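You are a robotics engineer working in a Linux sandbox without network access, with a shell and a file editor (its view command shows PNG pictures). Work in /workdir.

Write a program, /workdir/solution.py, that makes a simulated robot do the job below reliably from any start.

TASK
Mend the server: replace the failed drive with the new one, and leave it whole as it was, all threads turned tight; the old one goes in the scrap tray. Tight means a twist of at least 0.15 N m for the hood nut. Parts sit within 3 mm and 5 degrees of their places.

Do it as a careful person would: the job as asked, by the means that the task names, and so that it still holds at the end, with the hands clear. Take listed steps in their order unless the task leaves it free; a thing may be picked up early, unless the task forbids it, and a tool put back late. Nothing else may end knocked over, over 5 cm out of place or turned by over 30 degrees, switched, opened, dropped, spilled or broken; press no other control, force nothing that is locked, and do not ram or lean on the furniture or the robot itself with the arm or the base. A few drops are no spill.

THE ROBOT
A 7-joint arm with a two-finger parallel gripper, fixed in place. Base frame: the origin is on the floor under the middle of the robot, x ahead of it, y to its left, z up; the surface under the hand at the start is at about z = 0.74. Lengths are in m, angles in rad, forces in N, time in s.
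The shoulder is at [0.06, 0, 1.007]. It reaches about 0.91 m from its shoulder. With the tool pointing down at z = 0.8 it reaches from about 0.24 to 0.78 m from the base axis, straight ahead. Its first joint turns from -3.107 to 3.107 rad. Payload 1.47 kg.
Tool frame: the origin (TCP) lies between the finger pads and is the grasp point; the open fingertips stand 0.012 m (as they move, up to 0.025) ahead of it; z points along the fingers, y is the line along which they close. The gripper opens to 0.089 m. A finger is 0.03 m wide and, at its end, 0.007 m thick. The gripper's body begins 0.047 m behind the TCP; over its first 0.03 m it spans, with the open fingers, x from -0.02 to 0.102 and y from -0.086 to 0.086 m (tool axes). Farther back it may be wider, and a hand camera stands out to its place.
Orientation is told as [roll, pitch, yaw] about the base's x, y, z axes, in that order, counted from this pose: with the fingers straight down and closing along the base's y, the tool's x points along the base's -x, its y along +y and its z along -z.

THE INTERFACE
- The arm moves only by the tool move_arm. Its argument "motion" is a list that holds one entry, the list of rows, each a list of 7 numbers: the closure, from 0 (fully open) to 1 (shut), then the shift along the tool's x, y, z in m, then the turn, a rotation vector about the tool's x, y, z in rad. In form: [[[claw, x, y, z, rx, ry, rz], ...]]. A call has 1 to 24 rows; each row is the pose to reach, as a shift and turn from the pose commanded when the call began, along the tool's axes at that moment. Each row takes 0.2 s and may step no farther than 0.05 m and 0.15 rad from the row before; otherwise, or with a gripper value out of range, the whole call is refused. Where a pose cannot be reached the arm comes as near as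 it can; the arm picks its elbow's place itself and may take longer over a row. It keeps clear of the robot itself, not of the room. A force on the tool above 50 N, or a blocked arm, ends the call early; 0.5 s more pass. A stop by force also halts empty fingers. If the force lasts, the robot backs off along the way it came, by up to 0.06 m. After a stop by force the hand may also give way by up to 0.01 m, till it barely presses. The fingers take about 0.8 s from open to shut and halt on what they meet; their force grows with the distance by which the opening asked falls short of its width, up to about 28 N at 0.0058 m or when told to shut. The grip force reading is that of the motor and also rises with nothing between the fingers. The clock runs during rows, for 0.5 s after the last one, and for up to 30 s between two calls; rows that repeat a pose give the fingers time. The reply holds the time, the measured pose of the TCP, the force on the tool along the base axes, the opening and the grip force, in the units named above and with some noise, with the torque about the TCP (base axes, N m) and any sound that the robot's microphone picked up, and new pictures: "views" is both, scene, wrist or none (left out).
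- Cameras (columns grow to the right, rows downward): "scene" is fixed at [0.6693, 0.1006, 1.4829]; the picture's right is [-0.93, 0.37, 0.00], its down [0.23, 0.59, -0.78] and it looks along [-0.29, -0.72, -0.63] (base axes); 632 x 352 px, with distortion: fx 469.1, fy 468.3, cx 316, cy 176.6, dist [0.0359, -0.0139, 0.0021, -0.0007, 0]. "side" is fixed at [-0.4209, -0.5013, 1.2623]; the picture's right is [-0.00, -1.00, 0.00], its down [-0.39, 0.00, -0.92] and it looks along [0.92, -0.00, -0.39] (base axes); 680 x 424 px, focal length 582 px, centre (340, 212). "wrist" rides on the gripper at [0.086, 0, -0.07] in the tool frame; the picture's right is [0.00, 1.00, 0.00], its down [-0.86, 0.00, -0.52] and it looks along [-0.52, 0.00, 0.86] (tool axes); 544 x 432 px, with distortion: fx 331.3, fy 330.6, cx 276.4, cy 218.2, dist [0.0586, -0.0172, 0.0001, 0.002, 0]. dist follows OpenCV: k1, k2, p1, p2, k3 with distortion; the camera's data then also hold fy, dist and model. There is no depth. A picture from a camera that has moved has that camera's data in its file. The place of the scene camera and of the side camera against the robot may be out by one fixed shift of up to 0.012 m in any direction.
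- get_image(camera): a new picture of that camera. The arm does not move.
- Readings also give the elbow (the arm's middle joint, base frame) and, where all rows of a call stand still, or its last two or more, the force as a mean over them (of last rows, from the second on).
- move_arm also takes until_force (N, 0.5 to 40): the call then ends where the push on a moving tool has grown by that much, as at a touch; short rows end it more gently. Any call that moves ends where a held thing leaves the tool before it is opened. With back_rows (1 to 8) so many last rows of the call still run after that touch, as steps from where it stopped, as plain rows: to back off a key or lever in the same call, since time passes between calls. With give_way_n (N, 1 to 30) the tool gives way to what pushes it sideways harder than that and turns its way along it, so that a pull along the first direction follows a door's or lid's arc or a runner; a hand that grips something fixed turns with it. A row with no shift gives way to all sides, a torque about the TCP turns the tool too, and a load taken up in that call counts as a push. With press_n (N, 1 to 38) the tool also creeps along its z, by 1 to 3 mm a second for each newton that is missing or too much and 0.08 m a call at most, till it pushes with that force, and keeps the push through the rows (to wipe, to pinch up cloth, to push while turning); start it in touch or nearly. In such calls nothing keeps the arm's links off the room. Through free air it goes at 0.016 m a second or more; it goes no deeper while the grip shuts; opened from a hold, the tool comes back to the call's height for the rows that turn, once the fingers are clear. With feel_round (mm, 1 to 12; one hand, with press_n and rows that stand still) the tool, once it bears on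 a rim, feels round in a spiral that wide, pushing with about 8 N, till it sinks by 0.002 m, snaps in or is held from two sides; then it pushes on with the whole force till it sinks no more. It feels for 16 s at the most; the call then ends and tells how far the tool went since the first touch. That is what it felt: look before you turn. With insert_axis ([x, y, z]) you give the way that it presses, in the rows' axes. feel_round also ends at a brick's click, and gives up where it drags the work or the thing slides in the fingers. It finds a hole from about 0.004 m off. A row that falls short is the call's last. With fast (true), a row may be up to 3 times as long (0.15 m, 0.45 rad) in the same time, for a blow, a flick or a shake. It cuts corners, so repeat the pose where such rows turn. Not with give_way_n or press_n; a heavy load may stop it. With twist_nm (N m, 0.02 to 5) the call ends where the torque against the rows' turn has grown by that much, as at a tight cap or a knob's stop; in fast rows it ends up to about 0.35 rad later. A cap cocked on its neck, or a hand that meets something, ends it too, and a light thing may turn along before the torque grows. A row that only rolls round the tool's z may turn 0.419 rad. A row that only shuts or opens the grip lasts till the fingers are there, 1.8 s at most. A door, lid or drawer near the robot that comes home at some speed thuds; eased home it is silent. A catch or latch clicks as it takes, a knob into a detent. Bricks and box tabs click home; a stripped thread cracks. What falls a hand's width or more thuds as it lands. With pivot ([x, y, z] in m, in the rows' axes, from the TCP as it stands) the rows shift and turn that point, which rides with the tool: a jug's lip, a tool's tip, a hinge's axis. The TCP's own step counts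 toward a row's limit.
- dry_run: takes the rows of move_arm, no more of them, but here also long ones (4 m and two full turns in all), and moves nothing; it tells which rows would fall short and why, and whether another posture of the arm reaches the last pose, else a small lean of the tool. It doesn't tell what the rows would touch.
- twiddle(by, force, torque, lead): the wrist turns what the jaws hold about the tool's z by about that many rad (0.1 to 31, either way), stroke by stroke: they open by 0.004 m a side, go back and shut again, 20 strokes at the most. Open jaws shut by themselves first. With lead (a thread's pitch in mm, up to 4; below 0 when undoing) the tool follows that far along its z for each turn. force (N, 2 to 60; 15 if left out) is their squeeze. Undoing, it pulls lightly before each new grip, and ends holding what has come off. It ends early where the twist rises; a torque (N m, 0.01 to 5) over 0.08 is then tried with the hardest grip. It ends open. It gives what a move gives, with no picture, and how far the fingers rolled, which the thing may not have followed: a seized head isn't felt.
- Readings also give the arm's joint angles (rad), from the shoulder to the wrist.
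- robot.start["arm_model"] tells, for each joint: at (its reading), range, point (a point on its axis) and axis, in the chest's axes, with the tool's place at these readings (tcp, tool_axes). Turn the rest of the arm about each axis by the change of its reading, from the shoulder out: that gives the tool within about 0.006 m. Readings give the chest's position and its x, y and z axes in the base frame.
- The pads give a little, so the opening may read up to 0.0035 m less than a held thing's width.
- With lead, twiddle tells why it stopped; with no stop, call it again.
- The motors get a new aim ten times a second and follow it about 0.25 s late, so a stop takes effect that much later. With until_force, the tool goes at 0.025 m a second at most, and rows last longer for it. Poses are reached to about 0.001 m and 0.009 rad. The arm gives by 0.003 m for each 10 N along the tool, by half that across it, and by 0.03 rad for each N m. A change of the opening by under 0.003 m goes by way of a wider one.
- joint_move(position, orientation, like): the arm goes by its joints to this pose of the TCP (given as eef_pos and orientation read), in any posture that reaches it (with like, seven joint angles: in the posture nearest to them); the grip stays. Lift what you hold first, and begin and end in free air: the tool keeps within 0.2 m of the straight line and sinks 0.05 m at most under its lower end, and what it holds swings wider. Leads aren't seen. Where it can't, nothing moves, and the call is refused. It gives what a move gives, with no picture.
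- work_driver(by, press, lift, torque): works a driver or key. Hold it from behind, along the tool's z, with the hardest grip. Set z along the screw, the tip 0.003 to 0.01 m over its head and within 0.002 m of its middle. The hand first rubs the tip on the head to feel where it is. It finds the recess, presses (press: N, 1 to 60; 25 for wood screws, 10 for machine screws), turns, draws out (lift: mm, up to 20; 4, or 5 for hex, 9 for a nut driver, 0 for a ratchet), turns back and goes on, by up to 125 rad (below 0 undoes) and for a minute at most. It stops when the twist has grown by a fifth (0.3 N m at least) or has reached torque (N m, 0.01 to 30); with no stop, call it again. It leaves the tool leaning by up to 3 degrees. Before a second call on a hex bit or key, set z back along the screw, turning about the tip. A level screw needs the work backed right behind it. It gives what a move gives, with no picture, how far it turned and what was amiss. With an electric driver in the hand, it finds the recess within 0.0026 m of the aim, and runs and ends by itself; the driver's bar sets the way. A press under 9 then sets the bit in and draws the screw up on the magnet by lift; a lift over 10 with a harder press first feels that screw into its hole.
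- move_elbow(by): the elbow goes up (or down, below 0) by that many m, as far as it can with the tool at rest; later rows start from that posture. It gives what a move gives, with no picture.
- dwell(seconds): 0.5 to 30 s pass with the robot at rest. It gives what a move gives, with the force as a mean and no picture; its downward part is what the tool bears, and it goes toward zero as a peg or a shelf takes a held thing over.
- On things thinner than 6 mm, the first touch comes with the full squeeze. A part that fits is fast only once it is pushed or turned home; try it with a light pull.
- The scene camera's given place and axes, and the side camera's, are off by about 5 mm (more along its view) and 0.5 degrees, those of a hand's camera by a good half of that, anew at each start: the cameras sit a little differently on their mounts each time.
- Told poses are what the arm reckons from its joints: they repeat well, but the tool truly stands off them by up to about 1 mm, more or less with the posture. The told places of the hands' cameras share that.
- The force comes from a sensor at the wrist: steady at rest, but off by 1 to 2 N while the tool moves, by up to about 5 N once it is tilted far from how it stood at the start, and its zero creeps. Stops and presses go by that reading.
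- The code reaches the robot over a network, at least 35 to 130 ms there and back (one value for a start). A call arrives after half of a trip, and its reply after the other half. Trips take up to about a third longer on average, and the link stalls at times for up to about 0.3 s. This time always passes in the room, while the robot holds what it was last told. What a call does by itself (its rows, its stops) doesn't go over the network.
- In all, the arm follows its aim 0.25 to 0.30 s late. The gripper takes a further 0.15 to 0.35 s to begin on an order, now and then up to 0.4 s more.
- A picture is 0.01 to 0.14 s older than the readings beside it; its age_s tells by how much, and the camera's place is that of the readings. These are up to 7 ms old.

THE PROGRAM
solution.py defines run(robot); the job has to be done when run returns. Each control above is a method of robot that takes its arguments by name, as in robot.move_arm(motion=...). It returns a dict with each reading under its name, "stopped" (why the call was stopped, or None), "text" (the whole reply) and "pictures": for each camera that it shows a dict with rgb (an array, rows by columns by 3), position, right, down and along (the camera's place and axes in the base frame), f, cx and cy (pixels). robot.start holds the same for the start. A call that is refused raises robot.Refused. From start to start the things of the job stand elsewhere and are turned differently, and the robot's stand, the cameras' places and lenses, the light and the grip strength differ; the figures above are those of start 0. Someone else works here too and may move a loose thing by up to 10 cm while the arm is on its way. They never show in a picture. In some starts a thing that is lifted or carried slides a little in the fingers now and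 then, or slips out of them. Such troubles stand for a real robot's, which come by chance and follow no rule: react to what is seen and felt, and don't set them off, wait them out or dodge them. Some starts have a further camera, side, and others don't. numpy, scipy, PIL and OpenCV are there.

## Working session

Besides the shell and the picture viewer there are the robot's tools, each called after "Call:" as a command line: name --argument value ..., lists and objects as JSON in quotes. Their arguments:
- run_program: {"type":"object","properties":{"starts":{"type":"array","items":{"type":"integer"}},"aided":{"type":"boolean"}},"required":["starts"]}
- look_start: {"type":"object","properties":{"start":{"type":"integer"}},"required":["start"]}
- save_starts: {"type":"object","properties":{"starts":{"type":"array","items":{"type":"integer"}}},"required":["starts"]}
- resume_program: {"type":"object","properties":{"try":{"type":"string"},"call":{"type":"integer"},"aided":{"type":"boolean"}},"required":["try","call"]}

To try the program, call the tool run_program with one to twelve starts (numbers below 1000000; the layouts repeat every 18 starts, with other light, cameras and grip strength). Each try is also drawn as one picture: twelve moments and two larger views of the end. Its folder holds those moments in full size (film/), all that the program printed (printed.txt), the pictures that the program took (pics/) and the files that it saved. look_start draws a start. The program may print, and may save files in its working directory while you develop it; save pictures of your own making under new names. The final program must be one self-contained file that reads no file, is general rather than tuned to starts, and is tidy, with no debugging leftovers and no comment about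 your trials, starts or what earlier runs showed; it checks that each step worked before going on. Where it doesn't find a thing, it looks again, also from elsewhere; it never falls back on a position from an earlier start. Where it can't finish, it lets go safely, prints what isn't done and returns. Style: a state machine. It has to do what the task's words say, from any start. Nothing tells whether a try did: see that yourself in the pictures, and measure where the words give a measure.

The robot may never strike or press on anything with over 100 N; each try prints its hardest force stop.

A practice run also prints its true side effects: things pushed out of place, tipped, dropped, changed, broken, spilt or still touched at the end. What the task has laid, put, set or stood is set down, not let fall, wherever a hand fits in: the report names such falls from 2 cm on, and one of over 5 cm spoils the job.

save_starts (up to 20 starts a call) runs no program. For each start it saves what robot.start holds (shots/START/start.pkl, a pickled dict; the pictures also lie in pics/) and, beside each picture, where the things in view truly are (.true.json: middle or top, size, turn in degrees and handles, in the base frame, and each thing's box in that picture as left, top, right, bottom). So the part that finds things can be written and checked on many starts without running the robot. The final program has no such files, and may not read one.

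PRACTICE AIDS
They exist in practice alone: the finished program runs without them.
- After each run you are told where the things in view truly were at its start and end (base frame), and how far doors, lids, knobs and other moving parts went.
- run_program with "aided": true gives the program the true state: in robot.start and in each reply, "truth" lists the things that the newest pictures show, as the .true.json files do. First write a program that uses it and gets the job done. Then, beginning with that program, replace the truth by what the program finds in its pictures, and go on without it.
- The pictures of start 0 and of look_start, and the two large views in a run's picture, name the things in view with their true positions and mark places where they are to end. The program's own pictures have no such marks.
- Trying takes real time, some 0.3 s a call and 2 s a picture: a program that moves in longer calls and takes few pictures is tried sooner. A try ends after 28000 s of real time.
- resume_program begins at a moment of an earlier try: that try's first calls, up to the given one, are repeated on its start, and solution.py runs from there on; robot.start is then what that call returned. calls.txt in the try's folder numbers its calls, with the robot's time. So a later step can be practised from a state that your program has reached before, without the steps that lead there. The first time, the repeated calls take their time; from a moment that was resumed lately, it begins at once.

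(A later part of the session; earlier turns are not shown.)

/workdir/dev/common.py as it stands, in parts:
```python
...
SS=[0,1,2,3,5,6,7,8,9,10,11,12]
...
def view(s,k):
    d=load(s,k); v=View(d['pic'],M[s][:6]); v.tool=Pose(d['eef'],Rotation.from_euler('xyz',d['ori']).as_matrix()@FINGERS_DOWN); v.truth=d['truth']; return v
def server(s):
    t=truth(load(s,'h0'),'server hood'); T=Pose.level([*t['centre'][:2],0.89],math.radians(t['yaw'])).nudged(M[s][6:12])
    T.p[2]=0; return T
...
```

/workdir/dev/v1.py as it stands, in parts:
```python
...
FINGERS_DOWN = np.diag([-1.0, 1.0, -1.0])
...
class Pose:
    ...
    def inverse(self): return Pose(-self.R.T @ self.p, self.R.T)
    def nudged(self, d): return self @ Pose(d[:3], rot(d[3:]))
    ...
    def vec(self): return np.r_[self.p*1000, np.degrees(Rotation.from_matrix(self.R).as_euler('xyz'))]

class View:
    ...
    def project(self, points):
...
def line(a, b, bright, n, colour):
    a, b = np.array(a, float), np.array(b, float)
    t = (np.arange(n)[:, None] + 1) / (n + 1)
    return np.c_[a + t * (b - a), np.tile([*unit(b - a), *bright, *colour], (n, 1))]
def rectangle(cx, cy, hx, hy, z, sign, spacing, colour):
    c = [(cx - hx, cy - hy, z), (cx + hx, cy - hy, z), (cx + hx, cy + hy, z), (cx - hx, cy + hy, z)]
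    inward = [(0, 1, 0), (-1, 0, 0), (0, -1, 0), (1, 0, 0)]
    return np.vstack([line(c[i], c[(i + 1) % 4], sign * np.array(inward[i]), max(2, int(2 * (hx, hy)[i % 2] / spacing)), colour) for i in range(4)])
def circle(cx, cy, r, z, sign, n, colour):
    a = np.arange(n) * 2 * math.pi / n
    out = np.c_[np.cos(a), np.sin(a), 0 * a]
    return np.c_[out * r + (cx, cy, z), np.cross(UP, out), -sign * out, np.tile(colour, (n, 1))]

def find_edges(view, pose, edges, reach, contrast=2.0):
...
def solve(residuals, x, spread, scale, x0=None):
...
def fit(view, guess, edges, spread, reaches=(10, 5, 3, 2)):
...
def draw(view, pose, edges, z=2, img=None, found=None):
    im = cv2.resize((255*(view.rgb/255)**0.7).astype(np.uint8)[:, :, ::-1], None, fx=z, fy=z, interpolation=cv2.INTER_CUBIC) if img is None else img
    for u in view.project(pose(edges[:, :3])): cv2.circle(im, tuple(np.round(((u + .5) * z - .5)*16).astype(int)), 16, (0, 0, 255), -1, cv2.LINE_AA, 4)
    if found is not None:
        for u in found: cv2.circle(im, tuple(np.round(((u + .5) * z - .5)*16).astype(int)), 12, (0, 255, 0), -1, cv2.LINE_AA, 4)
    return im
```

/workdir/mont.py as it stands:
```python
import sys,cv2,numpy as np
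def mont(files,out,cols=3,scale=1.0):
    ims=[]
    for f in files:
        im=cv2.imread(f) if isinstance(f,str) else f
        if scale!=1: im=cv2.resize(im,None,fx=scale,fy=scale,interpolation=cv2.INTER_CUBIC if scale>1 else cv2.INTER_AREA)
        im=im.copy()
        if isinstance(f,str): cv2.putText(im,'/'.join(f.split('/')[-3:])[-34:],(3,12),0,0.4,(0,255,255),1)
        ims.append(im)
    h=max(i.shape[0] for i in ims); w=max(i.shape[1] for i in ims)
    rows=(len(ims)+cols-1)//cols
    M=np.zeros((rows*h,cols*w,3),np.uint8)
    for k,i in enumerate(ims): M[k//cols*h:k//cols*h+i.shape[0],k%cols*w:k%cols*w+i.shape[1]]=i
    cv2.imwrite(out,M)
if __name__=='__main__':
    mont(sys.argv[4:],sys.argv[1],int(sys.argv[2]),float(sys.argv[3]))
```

View /workdir/tmp/m1.png

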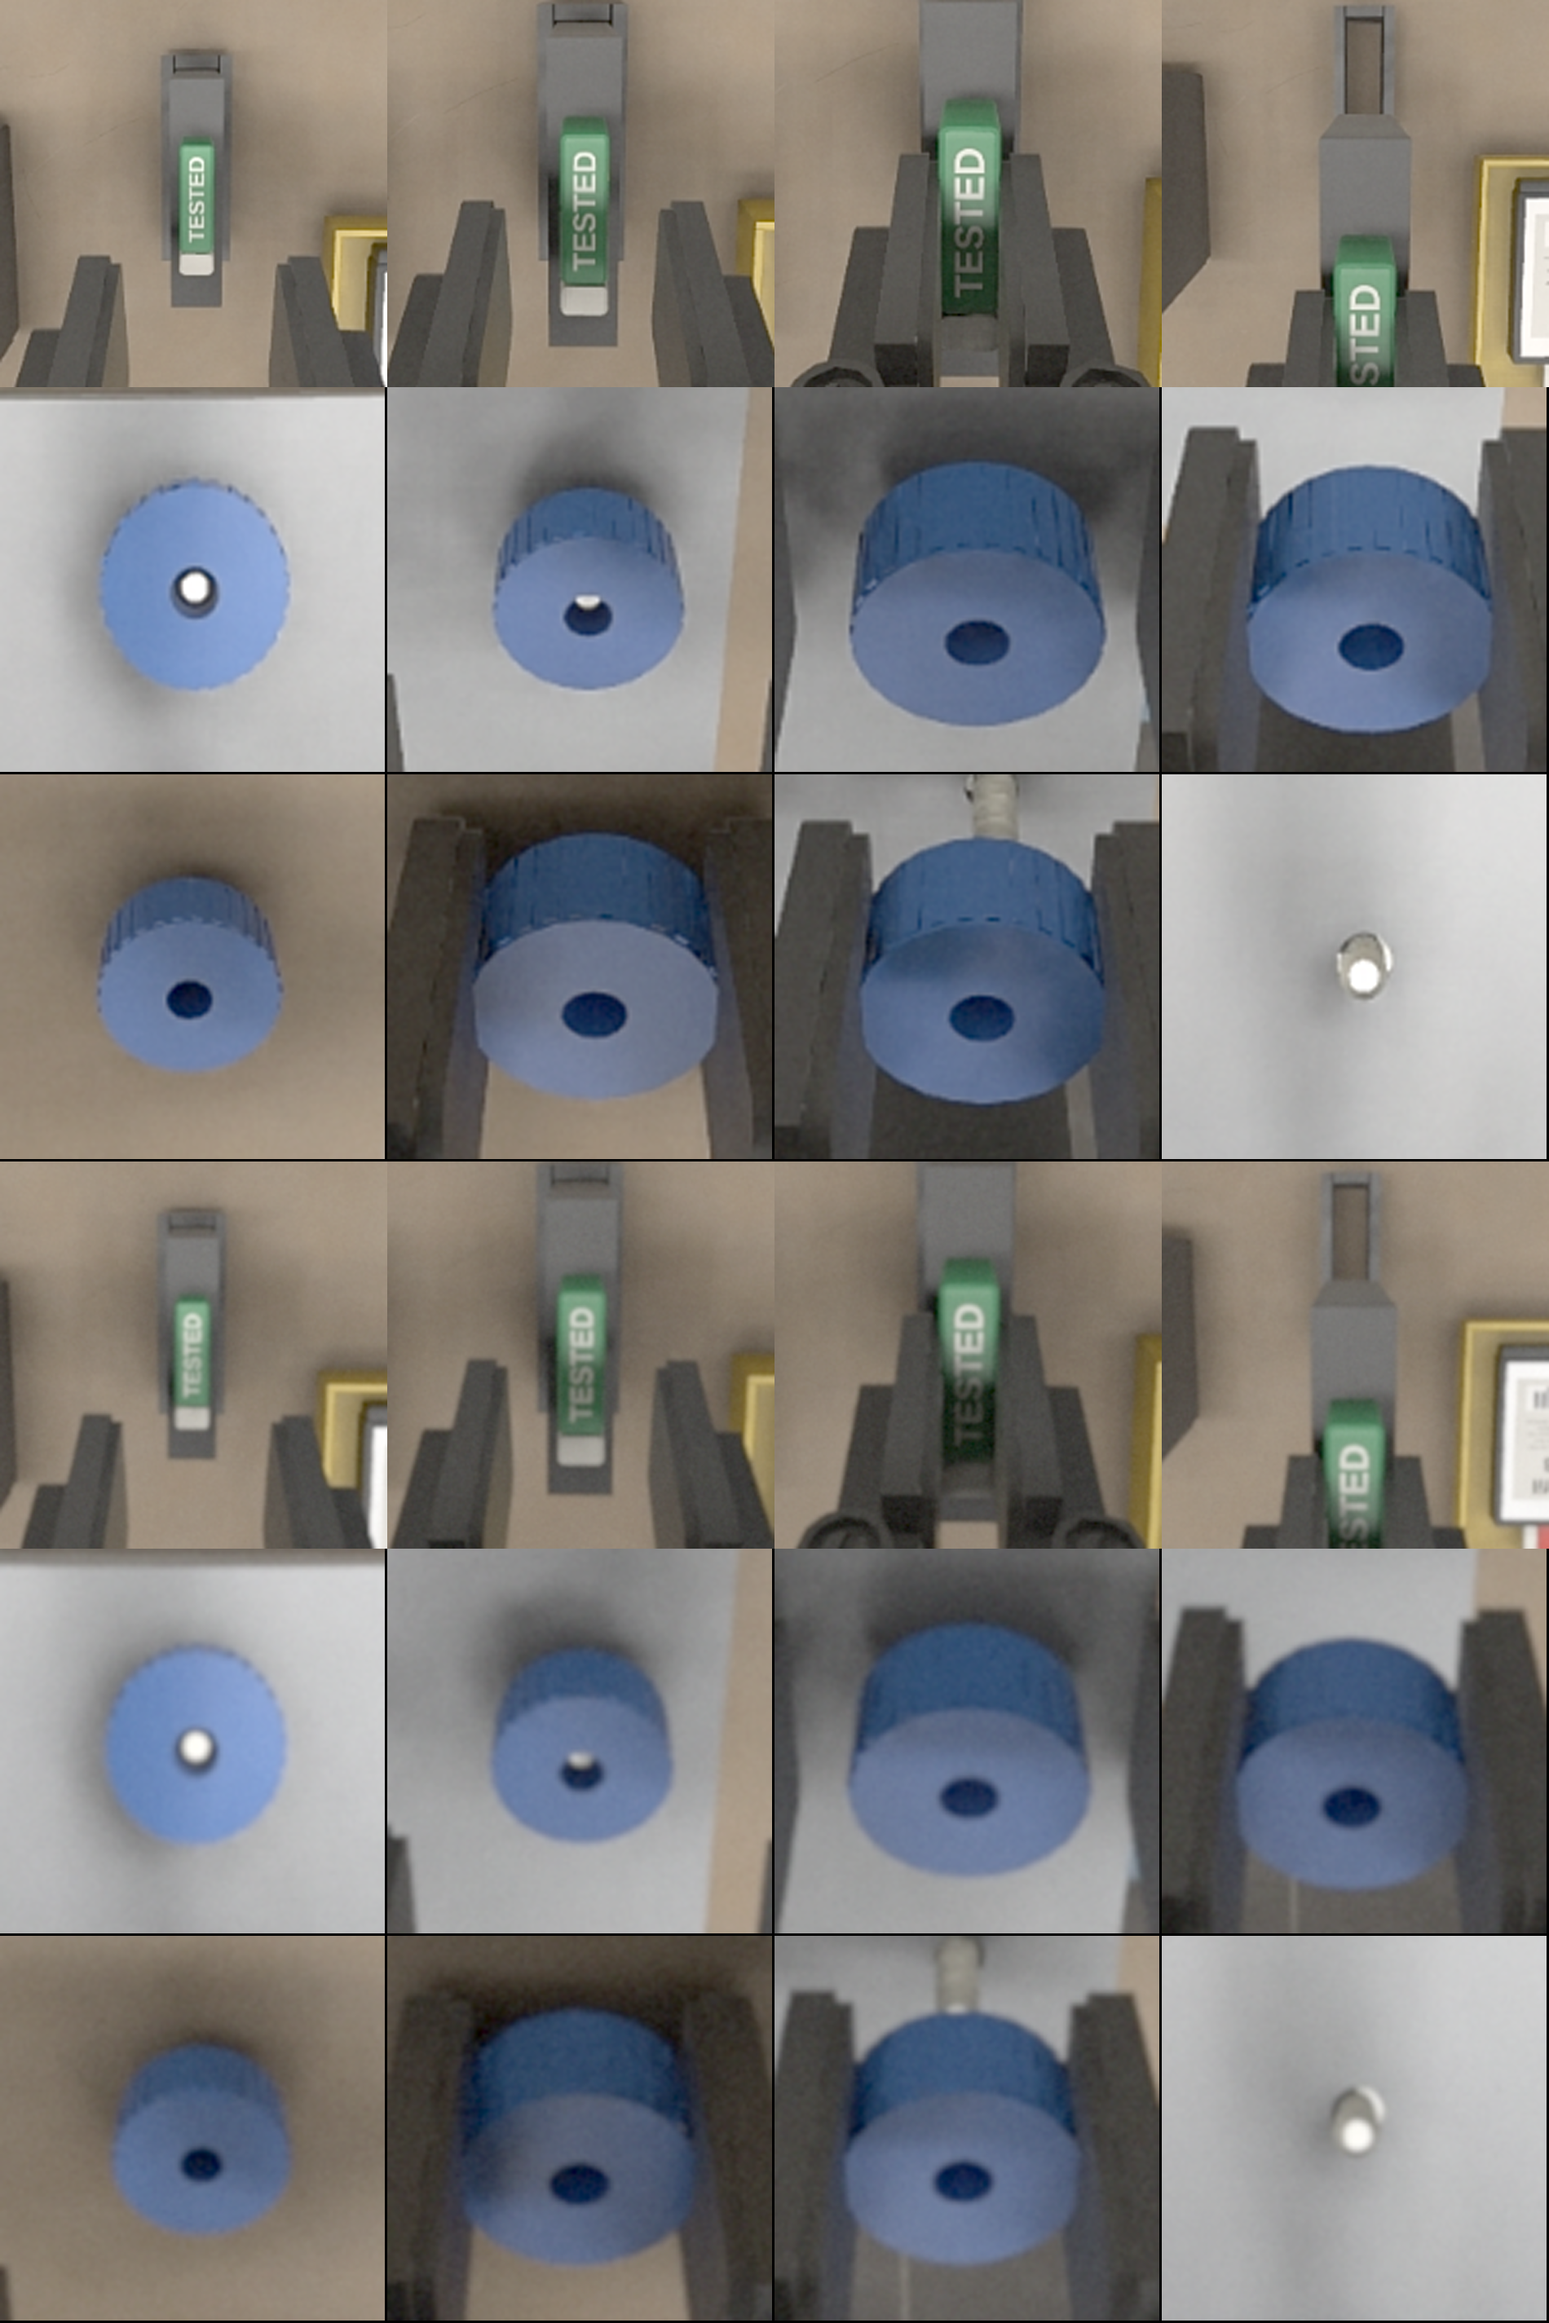

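```bash
cd /workdir && cat > dev/v2.py <<'E'
from v1 import *
RED,GREEN,BLUE=np.eye(3)
GREY=np.ones(3)/3
def box_edges(eye, centre, half, outline, crease, spacing):
    """Visible edges of a box seen from eye: its outline, and the creases round its top."""
    centre, half, axes = np.array(centre, float), np.array(half, float), np.eye(3)
    out = []
    for k in range(3):
        i, j = [n for n in range(3) if n != k]
        for si in (-1, 1):
            for sj in (-1, 1):
                mid = centre + si * half[i] * axes[i] + sj * half[j] * axes[j]
                see_i, see_j = si * (eye - mid)[i] > 0, sj * (eye - mid)[j] > 0
                ends = mid - half[k] * axes[k], mid + half[k] * axes[k]
                n = max(3, int(2 * half[k] / spacing))
                if see_i != see_j and outline is not None:
                    out.append(line(*ends, -si * axes[i] - sj * axes[j], n, outline))
                elif see_i and see_j and j == 2 and sj == 1 and crease is not None:
                    out.append(line(*ends, -si * axes[i], n, crease))
    return np.vstack(out)
def hidden(eye, points, pose, centre, half):
    back = pose.inverse()
    a, d = back(eye) - centre, (points - eye) @ pose.R
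    d = np.where(np.abs(d) < 1e-9, 1e-9, d)
    t0, t1 = (-np.array(half) - a) / d, (np.array(half) - a) / d
    near, far = np.minimum(t0, t1).max(1), np.maximum(t0, t1).min(1)
    return (near < far) & (near < 0.99) & (far > 0)
def fingertip(w): return math.sqrt(0.055**2-(w/2-0.009)**2)-0.030
def finger_boxes(w):
    tip=fingertip(w)
    return [b for s in (-1,1) for b in (((0,s*(w/2+0.0045),tip-0.03),(0.0155,0.005,0.031)),((0,s*(w/2+0.02),tip-0.05),(0.017,0.014,0.03)),((0,s*(w/2+0.035),tip-0.075),(0.022,0.032,0.03)))]
def nut_edges(eye,R=0.0125,H=0.018,r=0.0032):
    top=circle(0,0,R,H,1,48,BLUE-RED); foot=circle(0,0,R,0,1,48,BLUE-RED)
    facing=-(top[:,6:9]*(eye-top[:,:3])).sum(1)>0
    top[facing,9:]=RED
    return np.vstack([top,foot[facing],circle(0,0,r,H,-1,16,BLUE)])
def clear(v,pose,E,w):
    P=pose(E[:,:3]); h=np.zeros(len(P),bool)
    for c,hf in finger_boxes(w): h|=hidden(v.pose.p,P,v.tool,c,hf)
    return E[~h]
E
cat > dev/t4.py <<'E'
from common import *; from v2 import *
W={'h':0.089,'n0':0.04,'n1':0.04,'n2':0.025,'n3':0.025,'m0':.0445,'m1':.0445}
ims=[]
for s in SS:
    F=server(s); o=[]
    for k in ['h0','h1','h2','h3','n0','n1']:
        v=view(s,k); G=F@Pose([0.06,0,0.89]); E=clear(v,G,nut_edges(G.inverse()(v.pose.p)),W.get(k,0.089))
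        P,q=fit(v,G,E,[.003,.003,.005,0,0,0],(6,3,2))
        P2,q=fit(v,G,E,[.003,.003,0,0,0,0],(6,3,2))
        o.append('%s %s %s %.2f'%(k,(G.inverse()@P).vec[:3].round(1),(G.inverse()@P2).vec[:2].round(1),q))
    print(s,*o)
for s in SS:
    o=[]
    for k in ['n2','n3','m2','m3','m4','m5']:
        try: v=view(s,k)
        except: continue
        G=v.tool@Pose([0,0,0.027],FINGERS_DOWN); E=clear(v,G,nut_edges(G.inverse()(v.pose.p)),0.025)
        P,q=fit(v,G,E,[.003,.001,.005,.02,.05,0],(10,6,3,2))
        o.append('%s %s %.2f'%(k,(G.inverse()@P).vec[:5].round(1),q))
        if s in (11,2) and k in('n2','m2','m5'): ims.append(draw(v,P,E,4,found=fit.last[1])[1000:1600,800:1400])
    print(s,*o)
for k,w in [('h0',.089),('n0',.04),('n2',.025),('g2',.014),('o3',.04),('d3',.01)]:
    v=view(11,k); im=(255*(v.rgb/255)**.5).astype(np.uint8)[:,:,::-1].copy()
    uv=np.mgrid[0:432:2,0:544:2][::-1].reshape(2,-1).T.astype(float)
    n=cv2.undistortPoints(uv.reshape(-1,1,2),v.K,v.dist).reshape(-1,2); P=v.pose(np.c_[n,np.ones(len(n))])
    h=np.zeros(len(P),bool)
    for c,hf in finger_boxes(w): h|=hidden(v.pose.p,P,v.tool,c,hf)
    for u in uv[h].astype(int): im[u[1],u[0]]=(0,0,255)
    ims.append(im)
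mont(ims,'tmp/m1.png',3)
E
python dev/t4.py
```

```text
0 h0 [ 0.4  0.  -0.5] [0.3 0. ] 0.69 h1 [-2.4 -0.   2.8] [ 0.2 -0.1] 0.67 h2 [ 0.3 -0.   2.7] [-0.3 -0. ] 0.75 h3 [-0.9  1.6  2.7] [0.1 0.1] 0.62 n0 [0.2 0.5 1. ] [ 0.2 -0.3] 0.64 n1 [0.2 0.5 1.1] [ 0.1 -0.8] 0.57
1 h0 [-0.   0.   0.5] [0.1 0.1] 0.72 h1 [-2.   0.1  2.1] [-0.1  0.1] 0.67 h2 [ 0.2 -0.1  2.3] [-0.2 -0.1] 0.82 h3 [-0.6  1.4  2.6] [0.3 0. ] 0.66 n0 [0.4 0.9 1.3] [ 0.4 -0. ] 0.66 n1 [0.7 1.  0.6] [0.7 0.3] 0.61
2 h0 [ 0.9  0.3 -2.4] [0.4 0.2] 0.61 h1 [-2.5 -0.1  3. ] [ 0.5 -0.1] 0.63 h2 [0.5 0.1 2.9] [-0.3  0. ] 0.61 h3 [-1.3  1.9  3.2] [-0.1  0.1] 0.65 n0 [-0.2  1.7  1.7] [-0.1  0.5] 0.64 n1 [-0.3  1.8  1. ] [-0.3  0.6] 0.70
3 h0 [ 0.4  0.1 -0.1] [0.4 0.1] 0.69 h1 [-1.7 -0.1  1.9] [-0.1 -0.1] 0.67 h2 [ 0.4 -0.1  3. ] [-0.3 -0.1] 0.67 h3 [-0.9  1.7  3. ] [0.3 0.1] 0.67 n0 [0.6 0.8 1.6] [ 0.6 -0.4] 0.66 n1 [0.4 0.7 1.1] [ 0.4 -0.5] 0.56
5 h0 [ 0.5  0.  -0.1] [0.5 0. ] 0.69 h1 [-2.  -0.2  2.2] [ 0.1 -0.2] 0.68 h2 [0.4 0.3 3. ] [-0.2  0.3] 0.74 h3 [-1.4  1.7  3. ] [-0.2  0. ] 0.66 n0 [-0.2  1.7  1.8] [-0.3  0.4] 0.66 n1 [-0.4  1.2  1.2] [-0.4 -0.1] 0.72
6 h0 [-0.   0.1  0.5] [0.1 0.1] 0.71 h1 [-2.5  0.   3. ] [ 0.3 -0.1] 0.68 h2 [ 0.3 -0.1  2.6] [-0.2 -0.1] 0.71 h3 [-0.8  1.5  2.5] [0.1 0.1] 0.66 n0 [-0.   1.2  1.8] [-0.1 -0.1] 0.66 n1 [0.  1.1 1.3] [-0.  -0.4] 0.72
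7 h0 [ 0.  -0.   0.9] [0.2 0. ] 0.71 h1 [-2.1  0.   2.5] [0.2 0. ] 0.67 h2 [0.3 0.1 2.4] [-0.2  0.1] 0.81 h3 [-1.2  1.5  2.8] [-0.2 -0.1] 0.69 n0 [0.  1.7 1.6] [-0.   0.6] 0.66 n1 [-0.3  1.8  1.1] [-0.4  0.6] 0.72
8 h0 [-0.5 -0.2  2.3] [-0. -0.] 0.67 h1 [-1.7  0.1  1.5] [-0.4  0.1] 0.69 h2 [ 0.5 -0.1  3.1] [ 0.1 -0.1] 0.78 h3 [-0.8  1.4  2.6] [0.3 0.1] 0.67 n0 [0.3 0.4 2. ] [ 0.3 -1. ] 0.64 n1 [0.7 0.5 1.2] [ 0.7 -0.9] 0.54
9 h0 [ 0.7  0.2 -2.1] [0.3 0.1] 0.65 h1 [-2.1  0.1  2.3] [0.1 0. ] 0.64 h2 [0.5 0.1 2.8] [-0.2  0.1] 0.64 h3 [-1.4  1.6  2.8] [-0.3 -0. ] 0.66 n0 [-0.3  1.4  1.2] [-0.3  0.4] 0.67 n1 [-0.4  1.1  0.8] [-0.4  0.2] 0.71
10 h0 [ 0.6  0.3 -1.3] [0.3 0.2] 0.68 h1 [-2.5  0.1  2.6] [-0.   0.1] 0.66 h2 [ 0.3 -0.1  2.9] [-0.4 -0. ] 0.67 h3 [-0.7  1.6  2.6] [0.2 0.2] 0.66 n0 [0.5 1.3 1.4] [0.4 0.2] 0.62 n1 [0.4 0.8 0.8] [ 0.3 -0.2] 0.71
11 h0 [-0.1  0.   1.2] [0.2 0.1] 0.72 h1 [-2.3  0.   2.3] [-0.1  0. ] 0.67 h2 [ 0.4 -0.   3. ] [-0.2 -0. ] 0.70 h3 [-0.9  1.5  2.6] [0.1 0.1] 0.69 n0 [0.6 1.2 1.7] [ 0.6 -0. ] 0.64 n1 [0.6 0.9 1. ] [ 0.6 -0.3] 0.72
12 h0 [ 0.1 -0.   0.5] [ 0.2 -0. ] 0.71 h1 [-1.3  0.1  1.5] [-0.   0.1] 0.67 h2 [ 0.2 -0.1  3.2] [-0.4 -0.1] 0.75 h3 [-0.5  1.5  2.3] [0.3 0.3] 0.66 n0 [0.6 0.2 1.6] [ 0.6 -0.9] 0.69 n1 [ 0.8 -0.1  1.3] [ 0.8 -1.6] 0.71
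0 n2 [ 4.8  0.4 -3.  -0.2 -3.8] 0.49 n3 [ 2.6  0.4 -1.8 -0.3 -2.4] 0.65
1 n2 [ 0.9  1.2 -1.5 -0.8 -2. ] 0.67 n3 [ 3.9  1.5 -3.9 -0.6 -3.4] 0.66 m2 [ 2.8  1.4  0.1 -0.5 -2.2] 0.71 m3 [ 1.4  1.4  1.7  0.3 -1.9] 0.71 m4 [ 2.8  1.2 -0.6  0.  -2.5] 0.63 m5 [ 3.4  1.4 -0.4 -0.2 -2.4] 0.61
2 n2 [ 2.1 -0.6 -0.8  0.3 -2.9] 0.66 n3 [ 3.5 -0.7 -2.1  0.3 -3.1] 0.63 m2 [ 2.5 -0.6 -2.6 -0.2 -3.4] 0.67 m3 [ 1.7 -0.9 -2.  -0.1 -3.2] 0.61 m4 [ 2.8 -0.8 -2.8 -0.1 -3.5] 0.59 m5 [ 3.2 -0.8 -3.3  0.3 -3.2] 0.62
3 n2 [ 1.6 -0.6 -1.3 -0.1 -2.9] 0.66 n3 [ 1.2 -0.4 -1.3  0.1 -2.5] 0.75 m2 [ 2.3 -0.6  0.  -0.6 -2.7] 0.68 m3 [ 3.1 -0.4 -0.6 -0.5 -3.5] 0.58 m4 [ 3.  -0.5 -0.6 -0.5 -3.6] 0.58 m5 [ 1.5 -0.6 -0.1 -0.3 -2.2] 0.72
5 n2 [ 0.7  0.   1.3  0.4 -1.6] 0.70 n3 [ 1.1  0.2  1.2  0.3 -1.7] 0.73 m2 [ 0.3 -0.3  0.5  0.1 -1.9] 0.75 m3 [ 0.8 -0.3  0.2  0.1 -2.3] 0.70 m4 [ 0.5 -0.2  0.2  0.1 -2.5] 0.65 m5 [ 2.5 -0.1 -1.3 -0.  -2.9] 0.58
6 n2 [ 1.  -0.3 -0.4  0.4 -2.2] 0.71 n3 [ 0.9 -0.8  0.1  0.5 -2.1] 0.75 m2 [-0.3 -0.7  1.1  0.9 -0.9] 0.73 m3 [ 0.8 -0.5  0.4  0.7 -1.8] 0.71 m4 [ 1.1 -0.9 -0.7  0.9 -2.1] 0.68 m5 [ 0.3 -0.9  0.3  0.3 -1.5] 0.68
7 n2 [ 1.9 -0.4 -0.2  0.4 -2.7] 0.63 n3 [ 0.8 -0.5  0.9  0.2 -1.6] 0.73
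8 n2 [ 2.6 -0.6 -0.5  0.5 -2.3] 0.53 n3 [ 1.2 -0.3  0.5  0.4 -1.3] 0.70
9 n2 [ 2.3 -0.4 -1.6  0.  -1.1] 0.66 n3 [ 3.2 -0.5 -2.4 -0.1 -2. ] 0.67 m2 [ 0.9 -0.4  1.6 -0.1 -0.9] 0.73 m3 [ 0.7 -0.7  2.  -0.2 -1.1] 0.73 m4 [ 4.2 -0.2 -2.1  0.1 -3.2] 0.66 m5 [ 5.5 -0.4 -1.9  0.1 -3.1] 0.58
10 n2 [ 1.5  1.3 -2.2 -0.1 -2.1] 0.64 n3 [ 0.8  1.2 -1.4  0.1 -1.2] 0.72
11 n2 [-0.3  1.   0.5 -1.1 -2.3] 0.72 n3 [-0.5  1.3  1.  -0.9 -1.5] 0.73 m2 [-1.2  1.2 -1.2 -0.2 -2. ] 0.73 m3 [ 0.6  1.4 -2.2 -0.4 -3.5] 0.61 m4 [ 0.8  1.4 -2.1 -0.4 -3.7] 0.58 m5 [ 1.8  1.5 -3.2 -0.1 -3.5] 0.52
12 n2 [ 2.7  0.2 -0.9 -0.7 -2.5] 0.61 n3 [ 2.5 -0.1 -0.6 -0.4 -2.2] 0.71 m2 [ 2.3  0.1 -0.6 -0.2 -1.9] 0.72 m3 [ 1.4  1.2  0.6 -0.1 -0.9] 0.61 m4 [ 5.6  0.  -2.6  0.1 -4.3] 0.59 m5 [ 3.6 -0.1 -1.3 -0.2 -2.4] 0.68
```

View /workdir/tmp/m1.png

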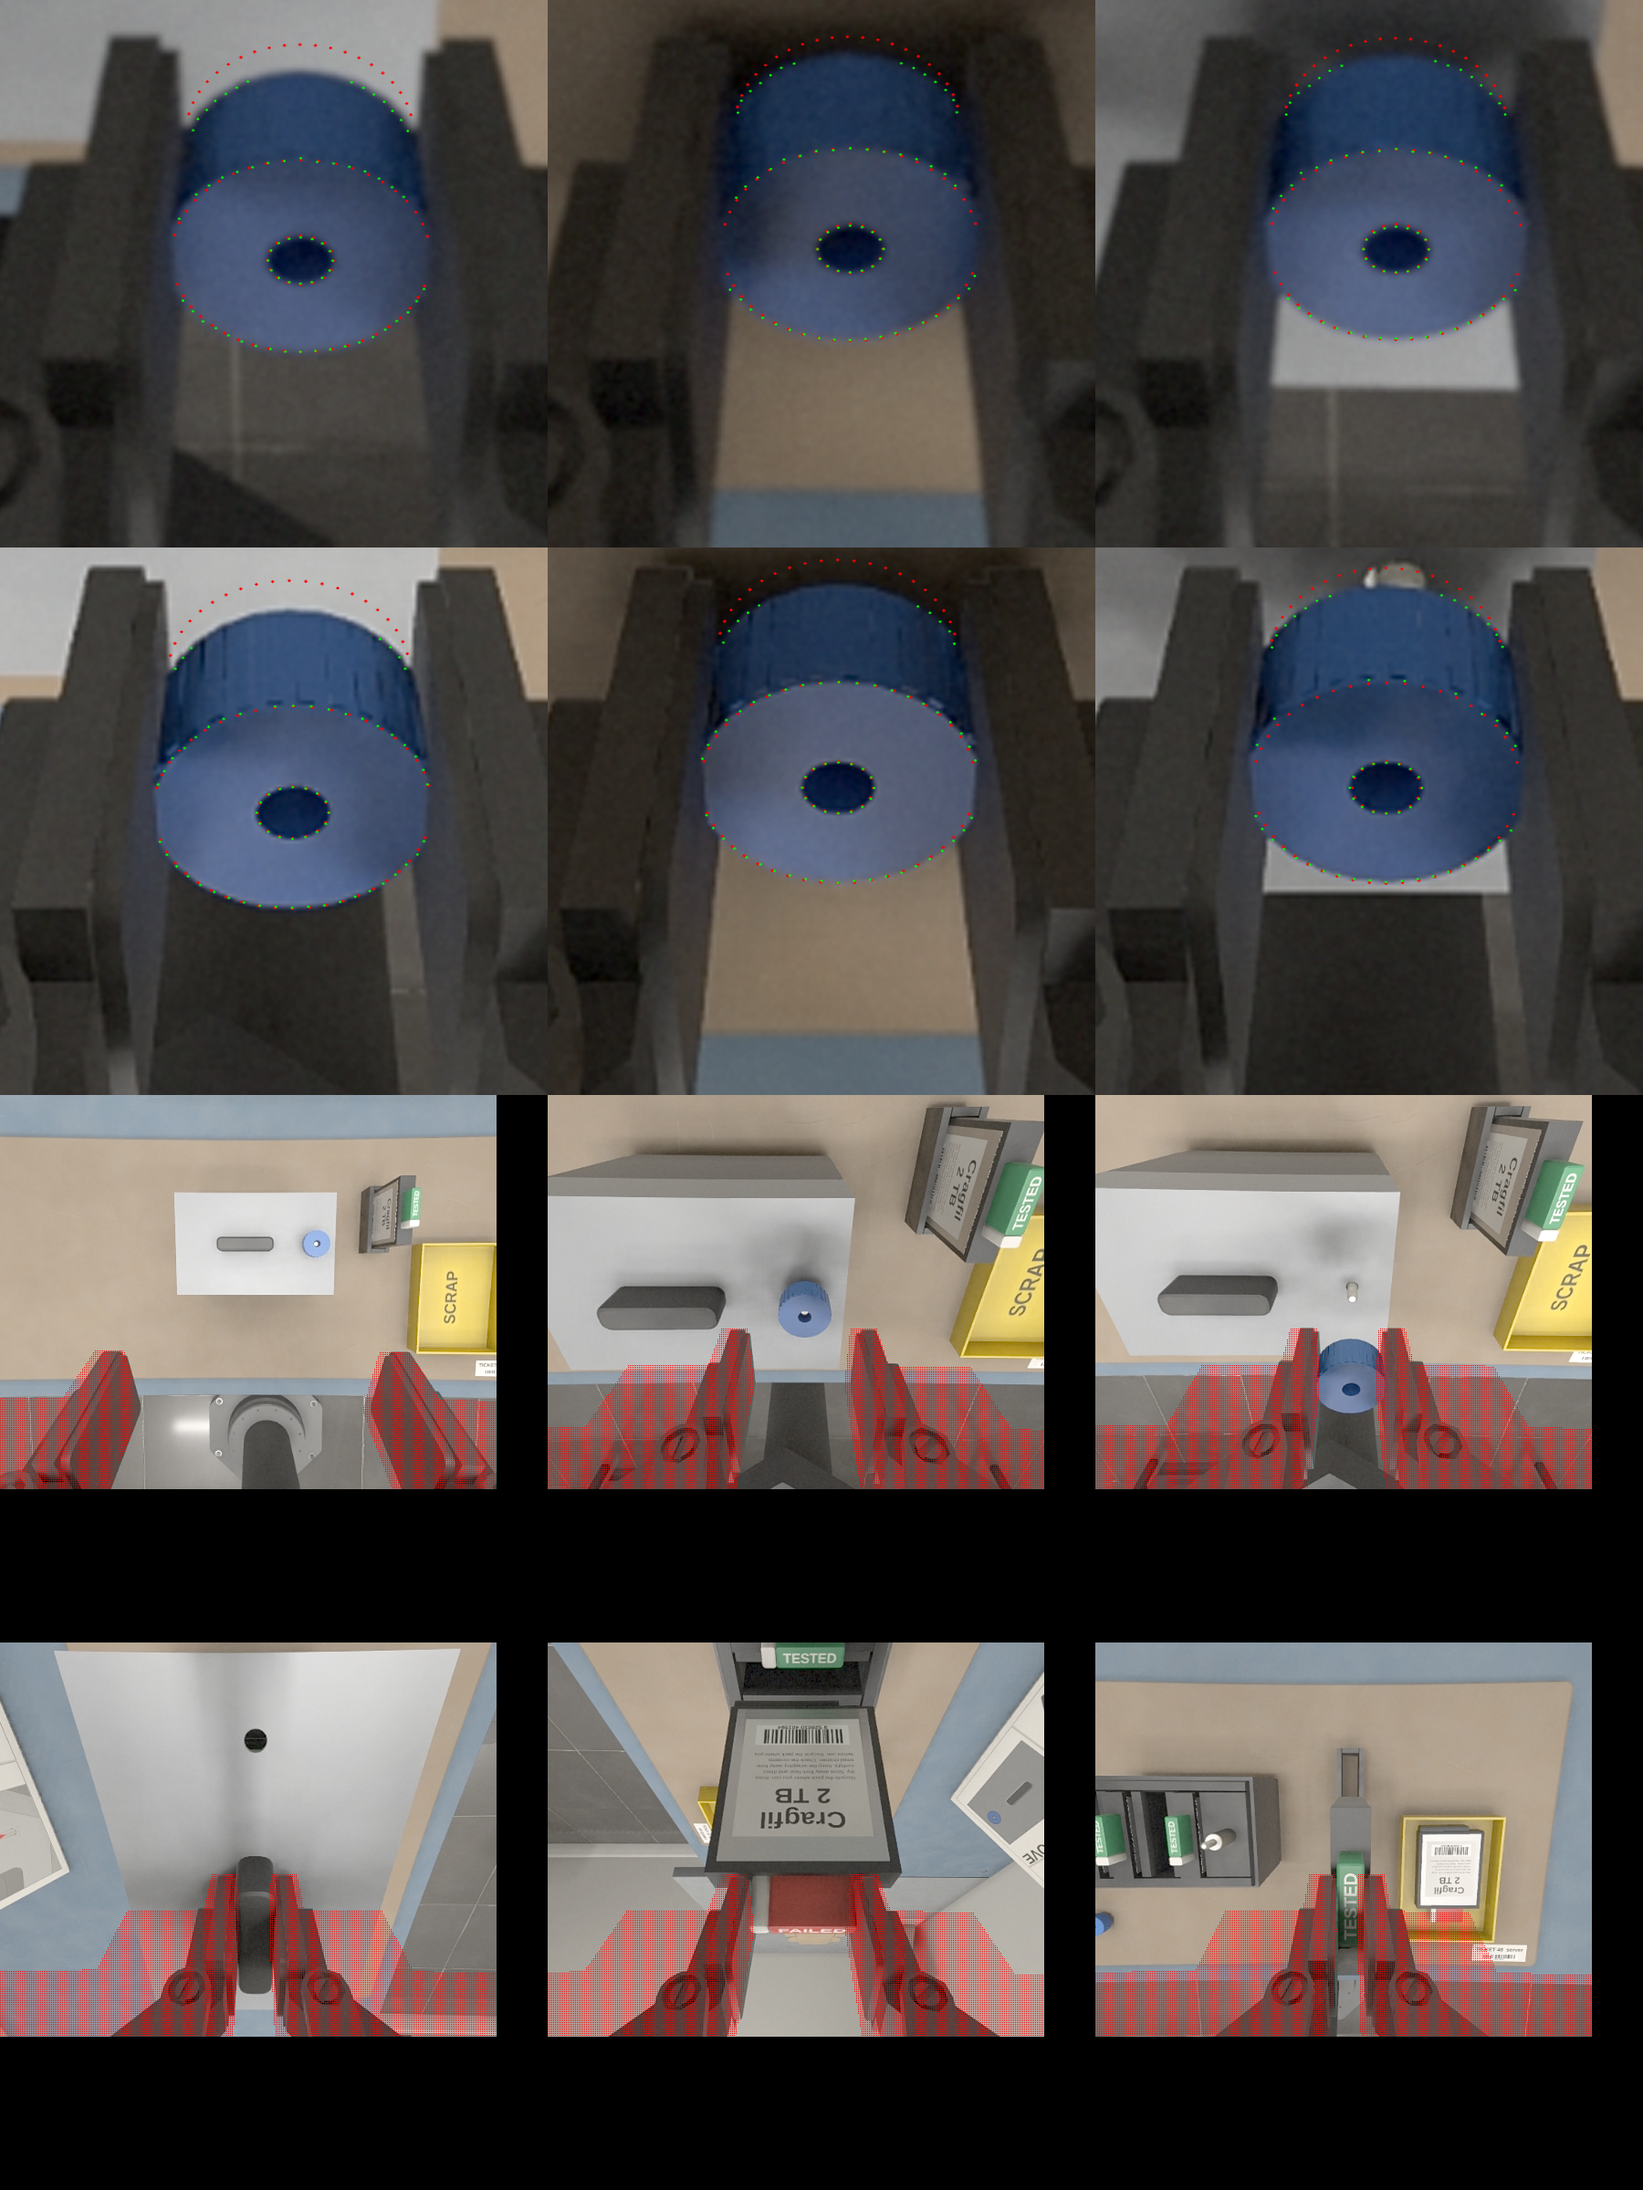

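```bash
cd /workdir && cat > dev/t5.py <<'E'
from common import *; from v2 import *
HOOD=rectangle(0,0,0.082,0.052,0,1,0.004,BLUE)
def calib(s,keys,tilt,sz):
    V=[view(s,k) for k in keys]; T=server(s)@Pose([0,0,.89])
    W={'n0':.04,'n1':.04}
    E=[]
    for k,v in zip(keys,V):
        H=clear(v,T,HOOD,W.get(k,.089)); p=fit(v,T,H,[.003,.003,.003,.01,.01,.01],(6,3,2))[0]; E.append(find_edges(v,p,H,2))
    def res(x):
        out=[]
        for v,(pts,f,n,_) in zip(V,E):
            v.pose=v.told.nudged(x[:6])
            out.append(((v.project(T.nudged(x[6:12])(pts))-f)*n).sum(1)-x[12])
        return np.concatenate(out)
    x=np.zeros(13)
    for sc in [20,5,1,0.6]: x=solve(res,x,[.005]*3+[.01]*3+[.02,.02,sz,tilt,tilt,.1,1],sc)
    return x,np.median(abs(res(x))),T.nudged(x[6:12])
def iny(s,x):
    v=view(s,'n3'); v.pose=v.told.nudged(x[:6])
    G=v.tool@Pose([0,0,0.027],FINGERS_DOWN); E=clear(v,G,nut_edges(G.inverse()(v.pose.p)),0.025); E=E[E[:,2]>0.01]
    P,q=fit(v,G,E,[.003,.003,.0,0,0,0],(10,6,3,2)); return (G.inverse()@P).vec[:2]
for s in SS:
    o=[]
    for keys,tilt,sz in [(['h0','h1','h2','h3'],0,0),(['h0','h1','h2','h3'],.005,0),(['h0','h1','h2','h3'],.005,.002),(['h0','h1','h2','h3','n0','n1'],.005,.002)]:
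        x,r,T=calib(s,keys,tilt,sz)
        o.append('%s t%s z%.1f yaw%.2f r%.2f nut%s |'%((x[:3]*1e3).round(1),np.degrees(x[9:11]).round(2),x[8]*1e3,math.degrees(T.yaw)+135,r,iny(s,x).round(1)))
    print(s,*o)
E
python dev/t5.py
```

```text
0 [ 2.  -0.7  0.5] t[0. 0.] z0.0 yaw0.06 r0.09 nut[-0.2  0.5] | [ 2.  -0.7  0.5] t[ 0.03 -0.01] z0.0 yaw0.06 r0.09 nut[-0.2  0.5] | [ 2.  -1.5  1.1] t[-0.03 -0.  ] z-0.7 yaw0.07 r0.07 nut[-1.2  0.5] | [ 2.  -1.4  1. ] t[ 0.02 -0.03] z-0.6 yaw-0.12 r0.08 nut[-1.1  0.4] |
1 [ 0.9  0.8 -0.4] t[0. 0.] z0.0 yaw-0.13 r0.11 nut[-1.2  1.7] | [ 0.8  0.9 -0.3] t[ 0.1  -0.14] z0.0 yaw-0.18 r0.10 nut[-1.2  1.6] | [ 0.8  0.7 -0.2] t[ 0.08 -0.14] z-0.1 yaw-0.19 r0.10 nut[-1.4  1.6] | [ 0.5  1.5 -1. ] t[ 0.12 -0.04] z0.4 yaw-0.10 r0.12 nut[-0.4  1.4] |
2 [-1.4 -3.  -3.7] t[0. 0.] z0.0 yaw-0.37 r0.10 nut[ 0.3 -0.8] | [-1.4 -3.1 -3.7] t[-0.14 -0.02] z0.0 yaw-0.40 r0.09 nut[ 0.2 -0.8] | [-1.4 -2.6 -4. ] t[-0.1  -0.04] z0.4 yaw-0.39 r0.09 nut[ 0.8 -0.8] | [-1.4 -2.  -4.5] t[-0.05 -0.03] z0.8 yaw-0.12 r0.10 nut[ 1.6 -0.6] |
3 [-2.3  0.9 -3.7] t[0. 0.] z0.0 yaw0.14 r0.12 nut[-1.  -0.4] | [-2.3  0.9 -3.7] t[-0.13  0.14] z0.0 yaw0.26 r0.09 nut[-1.  -0.2] | [-2.3  0.9 -3.7] t[-0.13  0.15] z0.0 yaw0.26 r0.09 nut[-0.9 -0.2] | [-2.4  1.1 -4. ] t[-0.09 -0.04] z0.2 yaw-0.35 r0.14 nut[-0.6 -0.8] |
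5 [-0.1 -0.3  0.1] t[0. 0.] z0.0 yaw-0.39 r0.14 nut[1.9 0.4] | [-0.2 -0.3  0.1] t[0.06 0.21] z0.0 yaw-0.19 r0.13 nut[2.  0.5] | [-0.1 -1.1  0.8] t[0.02 0.19] z-0.7 yaw-0.10 r0.11 nut[0.9 0.7] | [-0.1 -2.1  1.6] t[-0.07  0.06] z-1.3 yaw-0.08 r0.10 nut[-0.4  0.7] |
6 [ 1.6 -1.1  0.4] t[0. 0.] z0.0 yaw0.13 r0.10 nut[ 0.3 -1.1] | [ 1.6 -1.1  0.4] t[-0.04 -0.  ] z0.0 yaw0.14 r0.09 nut[ 0.2 -1.1] | [ 1.6 -0.6  0. ] t[-0.01  0.01] z0.4 yaw0.14 r0.10 nut[ 0.8 -1.1] | [ 1.7 -1.2  0.5] t[-0.06 -0.  ] z0.1 yaw0.08 r0.11 nut[ 0.2 -1. ] |
7 [1.5 0.3 4.7] t[0. 0.] z0.0 yaw-0.47 r0.11 nut[ 1.1 -0.5] | [1.5 0.3 4.7] t[-0.01 -0.11] z0.0 yaw-0.59 r0.11 nut[ 1.2 -0.6] | [1.5 0.3 4.7] t[-0.01 -0.11] z-0.1 yaw-0.59 r0.11 nut[ 1.1 -0.6] | [1.3 0.7 4.4] t[-0.06 -0.1 ] z0.3 yaw-0.08 r0.11 nut[ 1.5 -0.4] |
8 [0.1 4.8 8.8] t[0. 0.] z0.0 yaw0.42 r0.11 nut[ 1.3 -0.5] | [0.1 4.8 8.8] t[ 0.04 -0.05] z0.0 yaw0.38 r0.11 nut[ 1.3 -0.6] | [0.1 5.2 8.5] t[ 0.08 -0.07] z0.3 yaw0.34 r0.10 nut[ 1.7 -0.6] | [0.3 5.7 8.2] t[ 0.11 -0.14] z0.8 yaw-0.23 r0.11 nut[ 2.2 -1.1] |
9 [ 1.  -2.3  2.7] t[0. 0.] z0.0 yaw-0.16 r0.13 nut[-0.2 -0.3] | [ 0.9 -2.3  2.7] t[ 0.18 -0.01] z0.0 yaw-0.18 r0.12 nut[-0.1 -0.3] | [ 0.9 -2.6  2.9] t[ 0.16 -0.01] z-0.2 yaw-0.18 r0.12 nut[-0.5 -0.3] | [ 1.  -2.2  2.7] t[0.1  0.01] z0.0 yaw0.03 r0.13 nut[-0.1 -0.1] |
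10 [ 3.9 -1.6  4.2] t[0. 0.] z0.0 yaw-0.05 r0.10 nut[-1.1  1.3] | [ 3.9 -1.6  4.2] t[-0.06 -0.05] z0.0 yaw-0.10 r0.10 nut[-1.1  1.2] | [ 3.9 -1.6  4.3] t[-0.06 -0.05] z-0.0 yaw-0.10 r0.10 nut[-1.2  1.2] | [ 3.5 -2.3  4.8] t[-0.11 -0.08] z-0.5 yaw0.01 r0.14 nut[-2.   1.1] |
11 [ 0.1 -1.8  2.2] t[0. 0.] z0.0 yaw0.03 r0.11 nut[0.1 1.6] | [ 0.2 -1.8  2.3] t[0.04 0.08] z0.0 yaw0.10 r0.11 nut[0.  1.7] | [-0.1  0.3  0.7] t[0.19 0.13] z1.7 yaw0.05 r0.10 nut[2.5 1.6] | [-0.1 -1.4  1.8] t[ 0.05 -0.1 ] z0.3 yaw-0.39 r0.14 nut[0.6 1.1] |
12 [-0.3  2.9 -4.5] t[0. 0.] z0.0 yaw0.38 r0.14 nut[ 1.2 -0.2] | [-0.3  2.9 -4.5] t[-0.08  0.08] z0.0 yaw0.40 r0.14 nut[ 1.3 -0.2] | [-0.3  1.5 -3.5] t[-0.17  0.05] z-1.2 yaw0.44 r0.12 nut[-0.4 -0.2] | [-0.5  0.5 -2.7] t[-0.21 -0.08] z-2.0 yaw0.07 r0.14 nut[-1.6 -0.7] |
```

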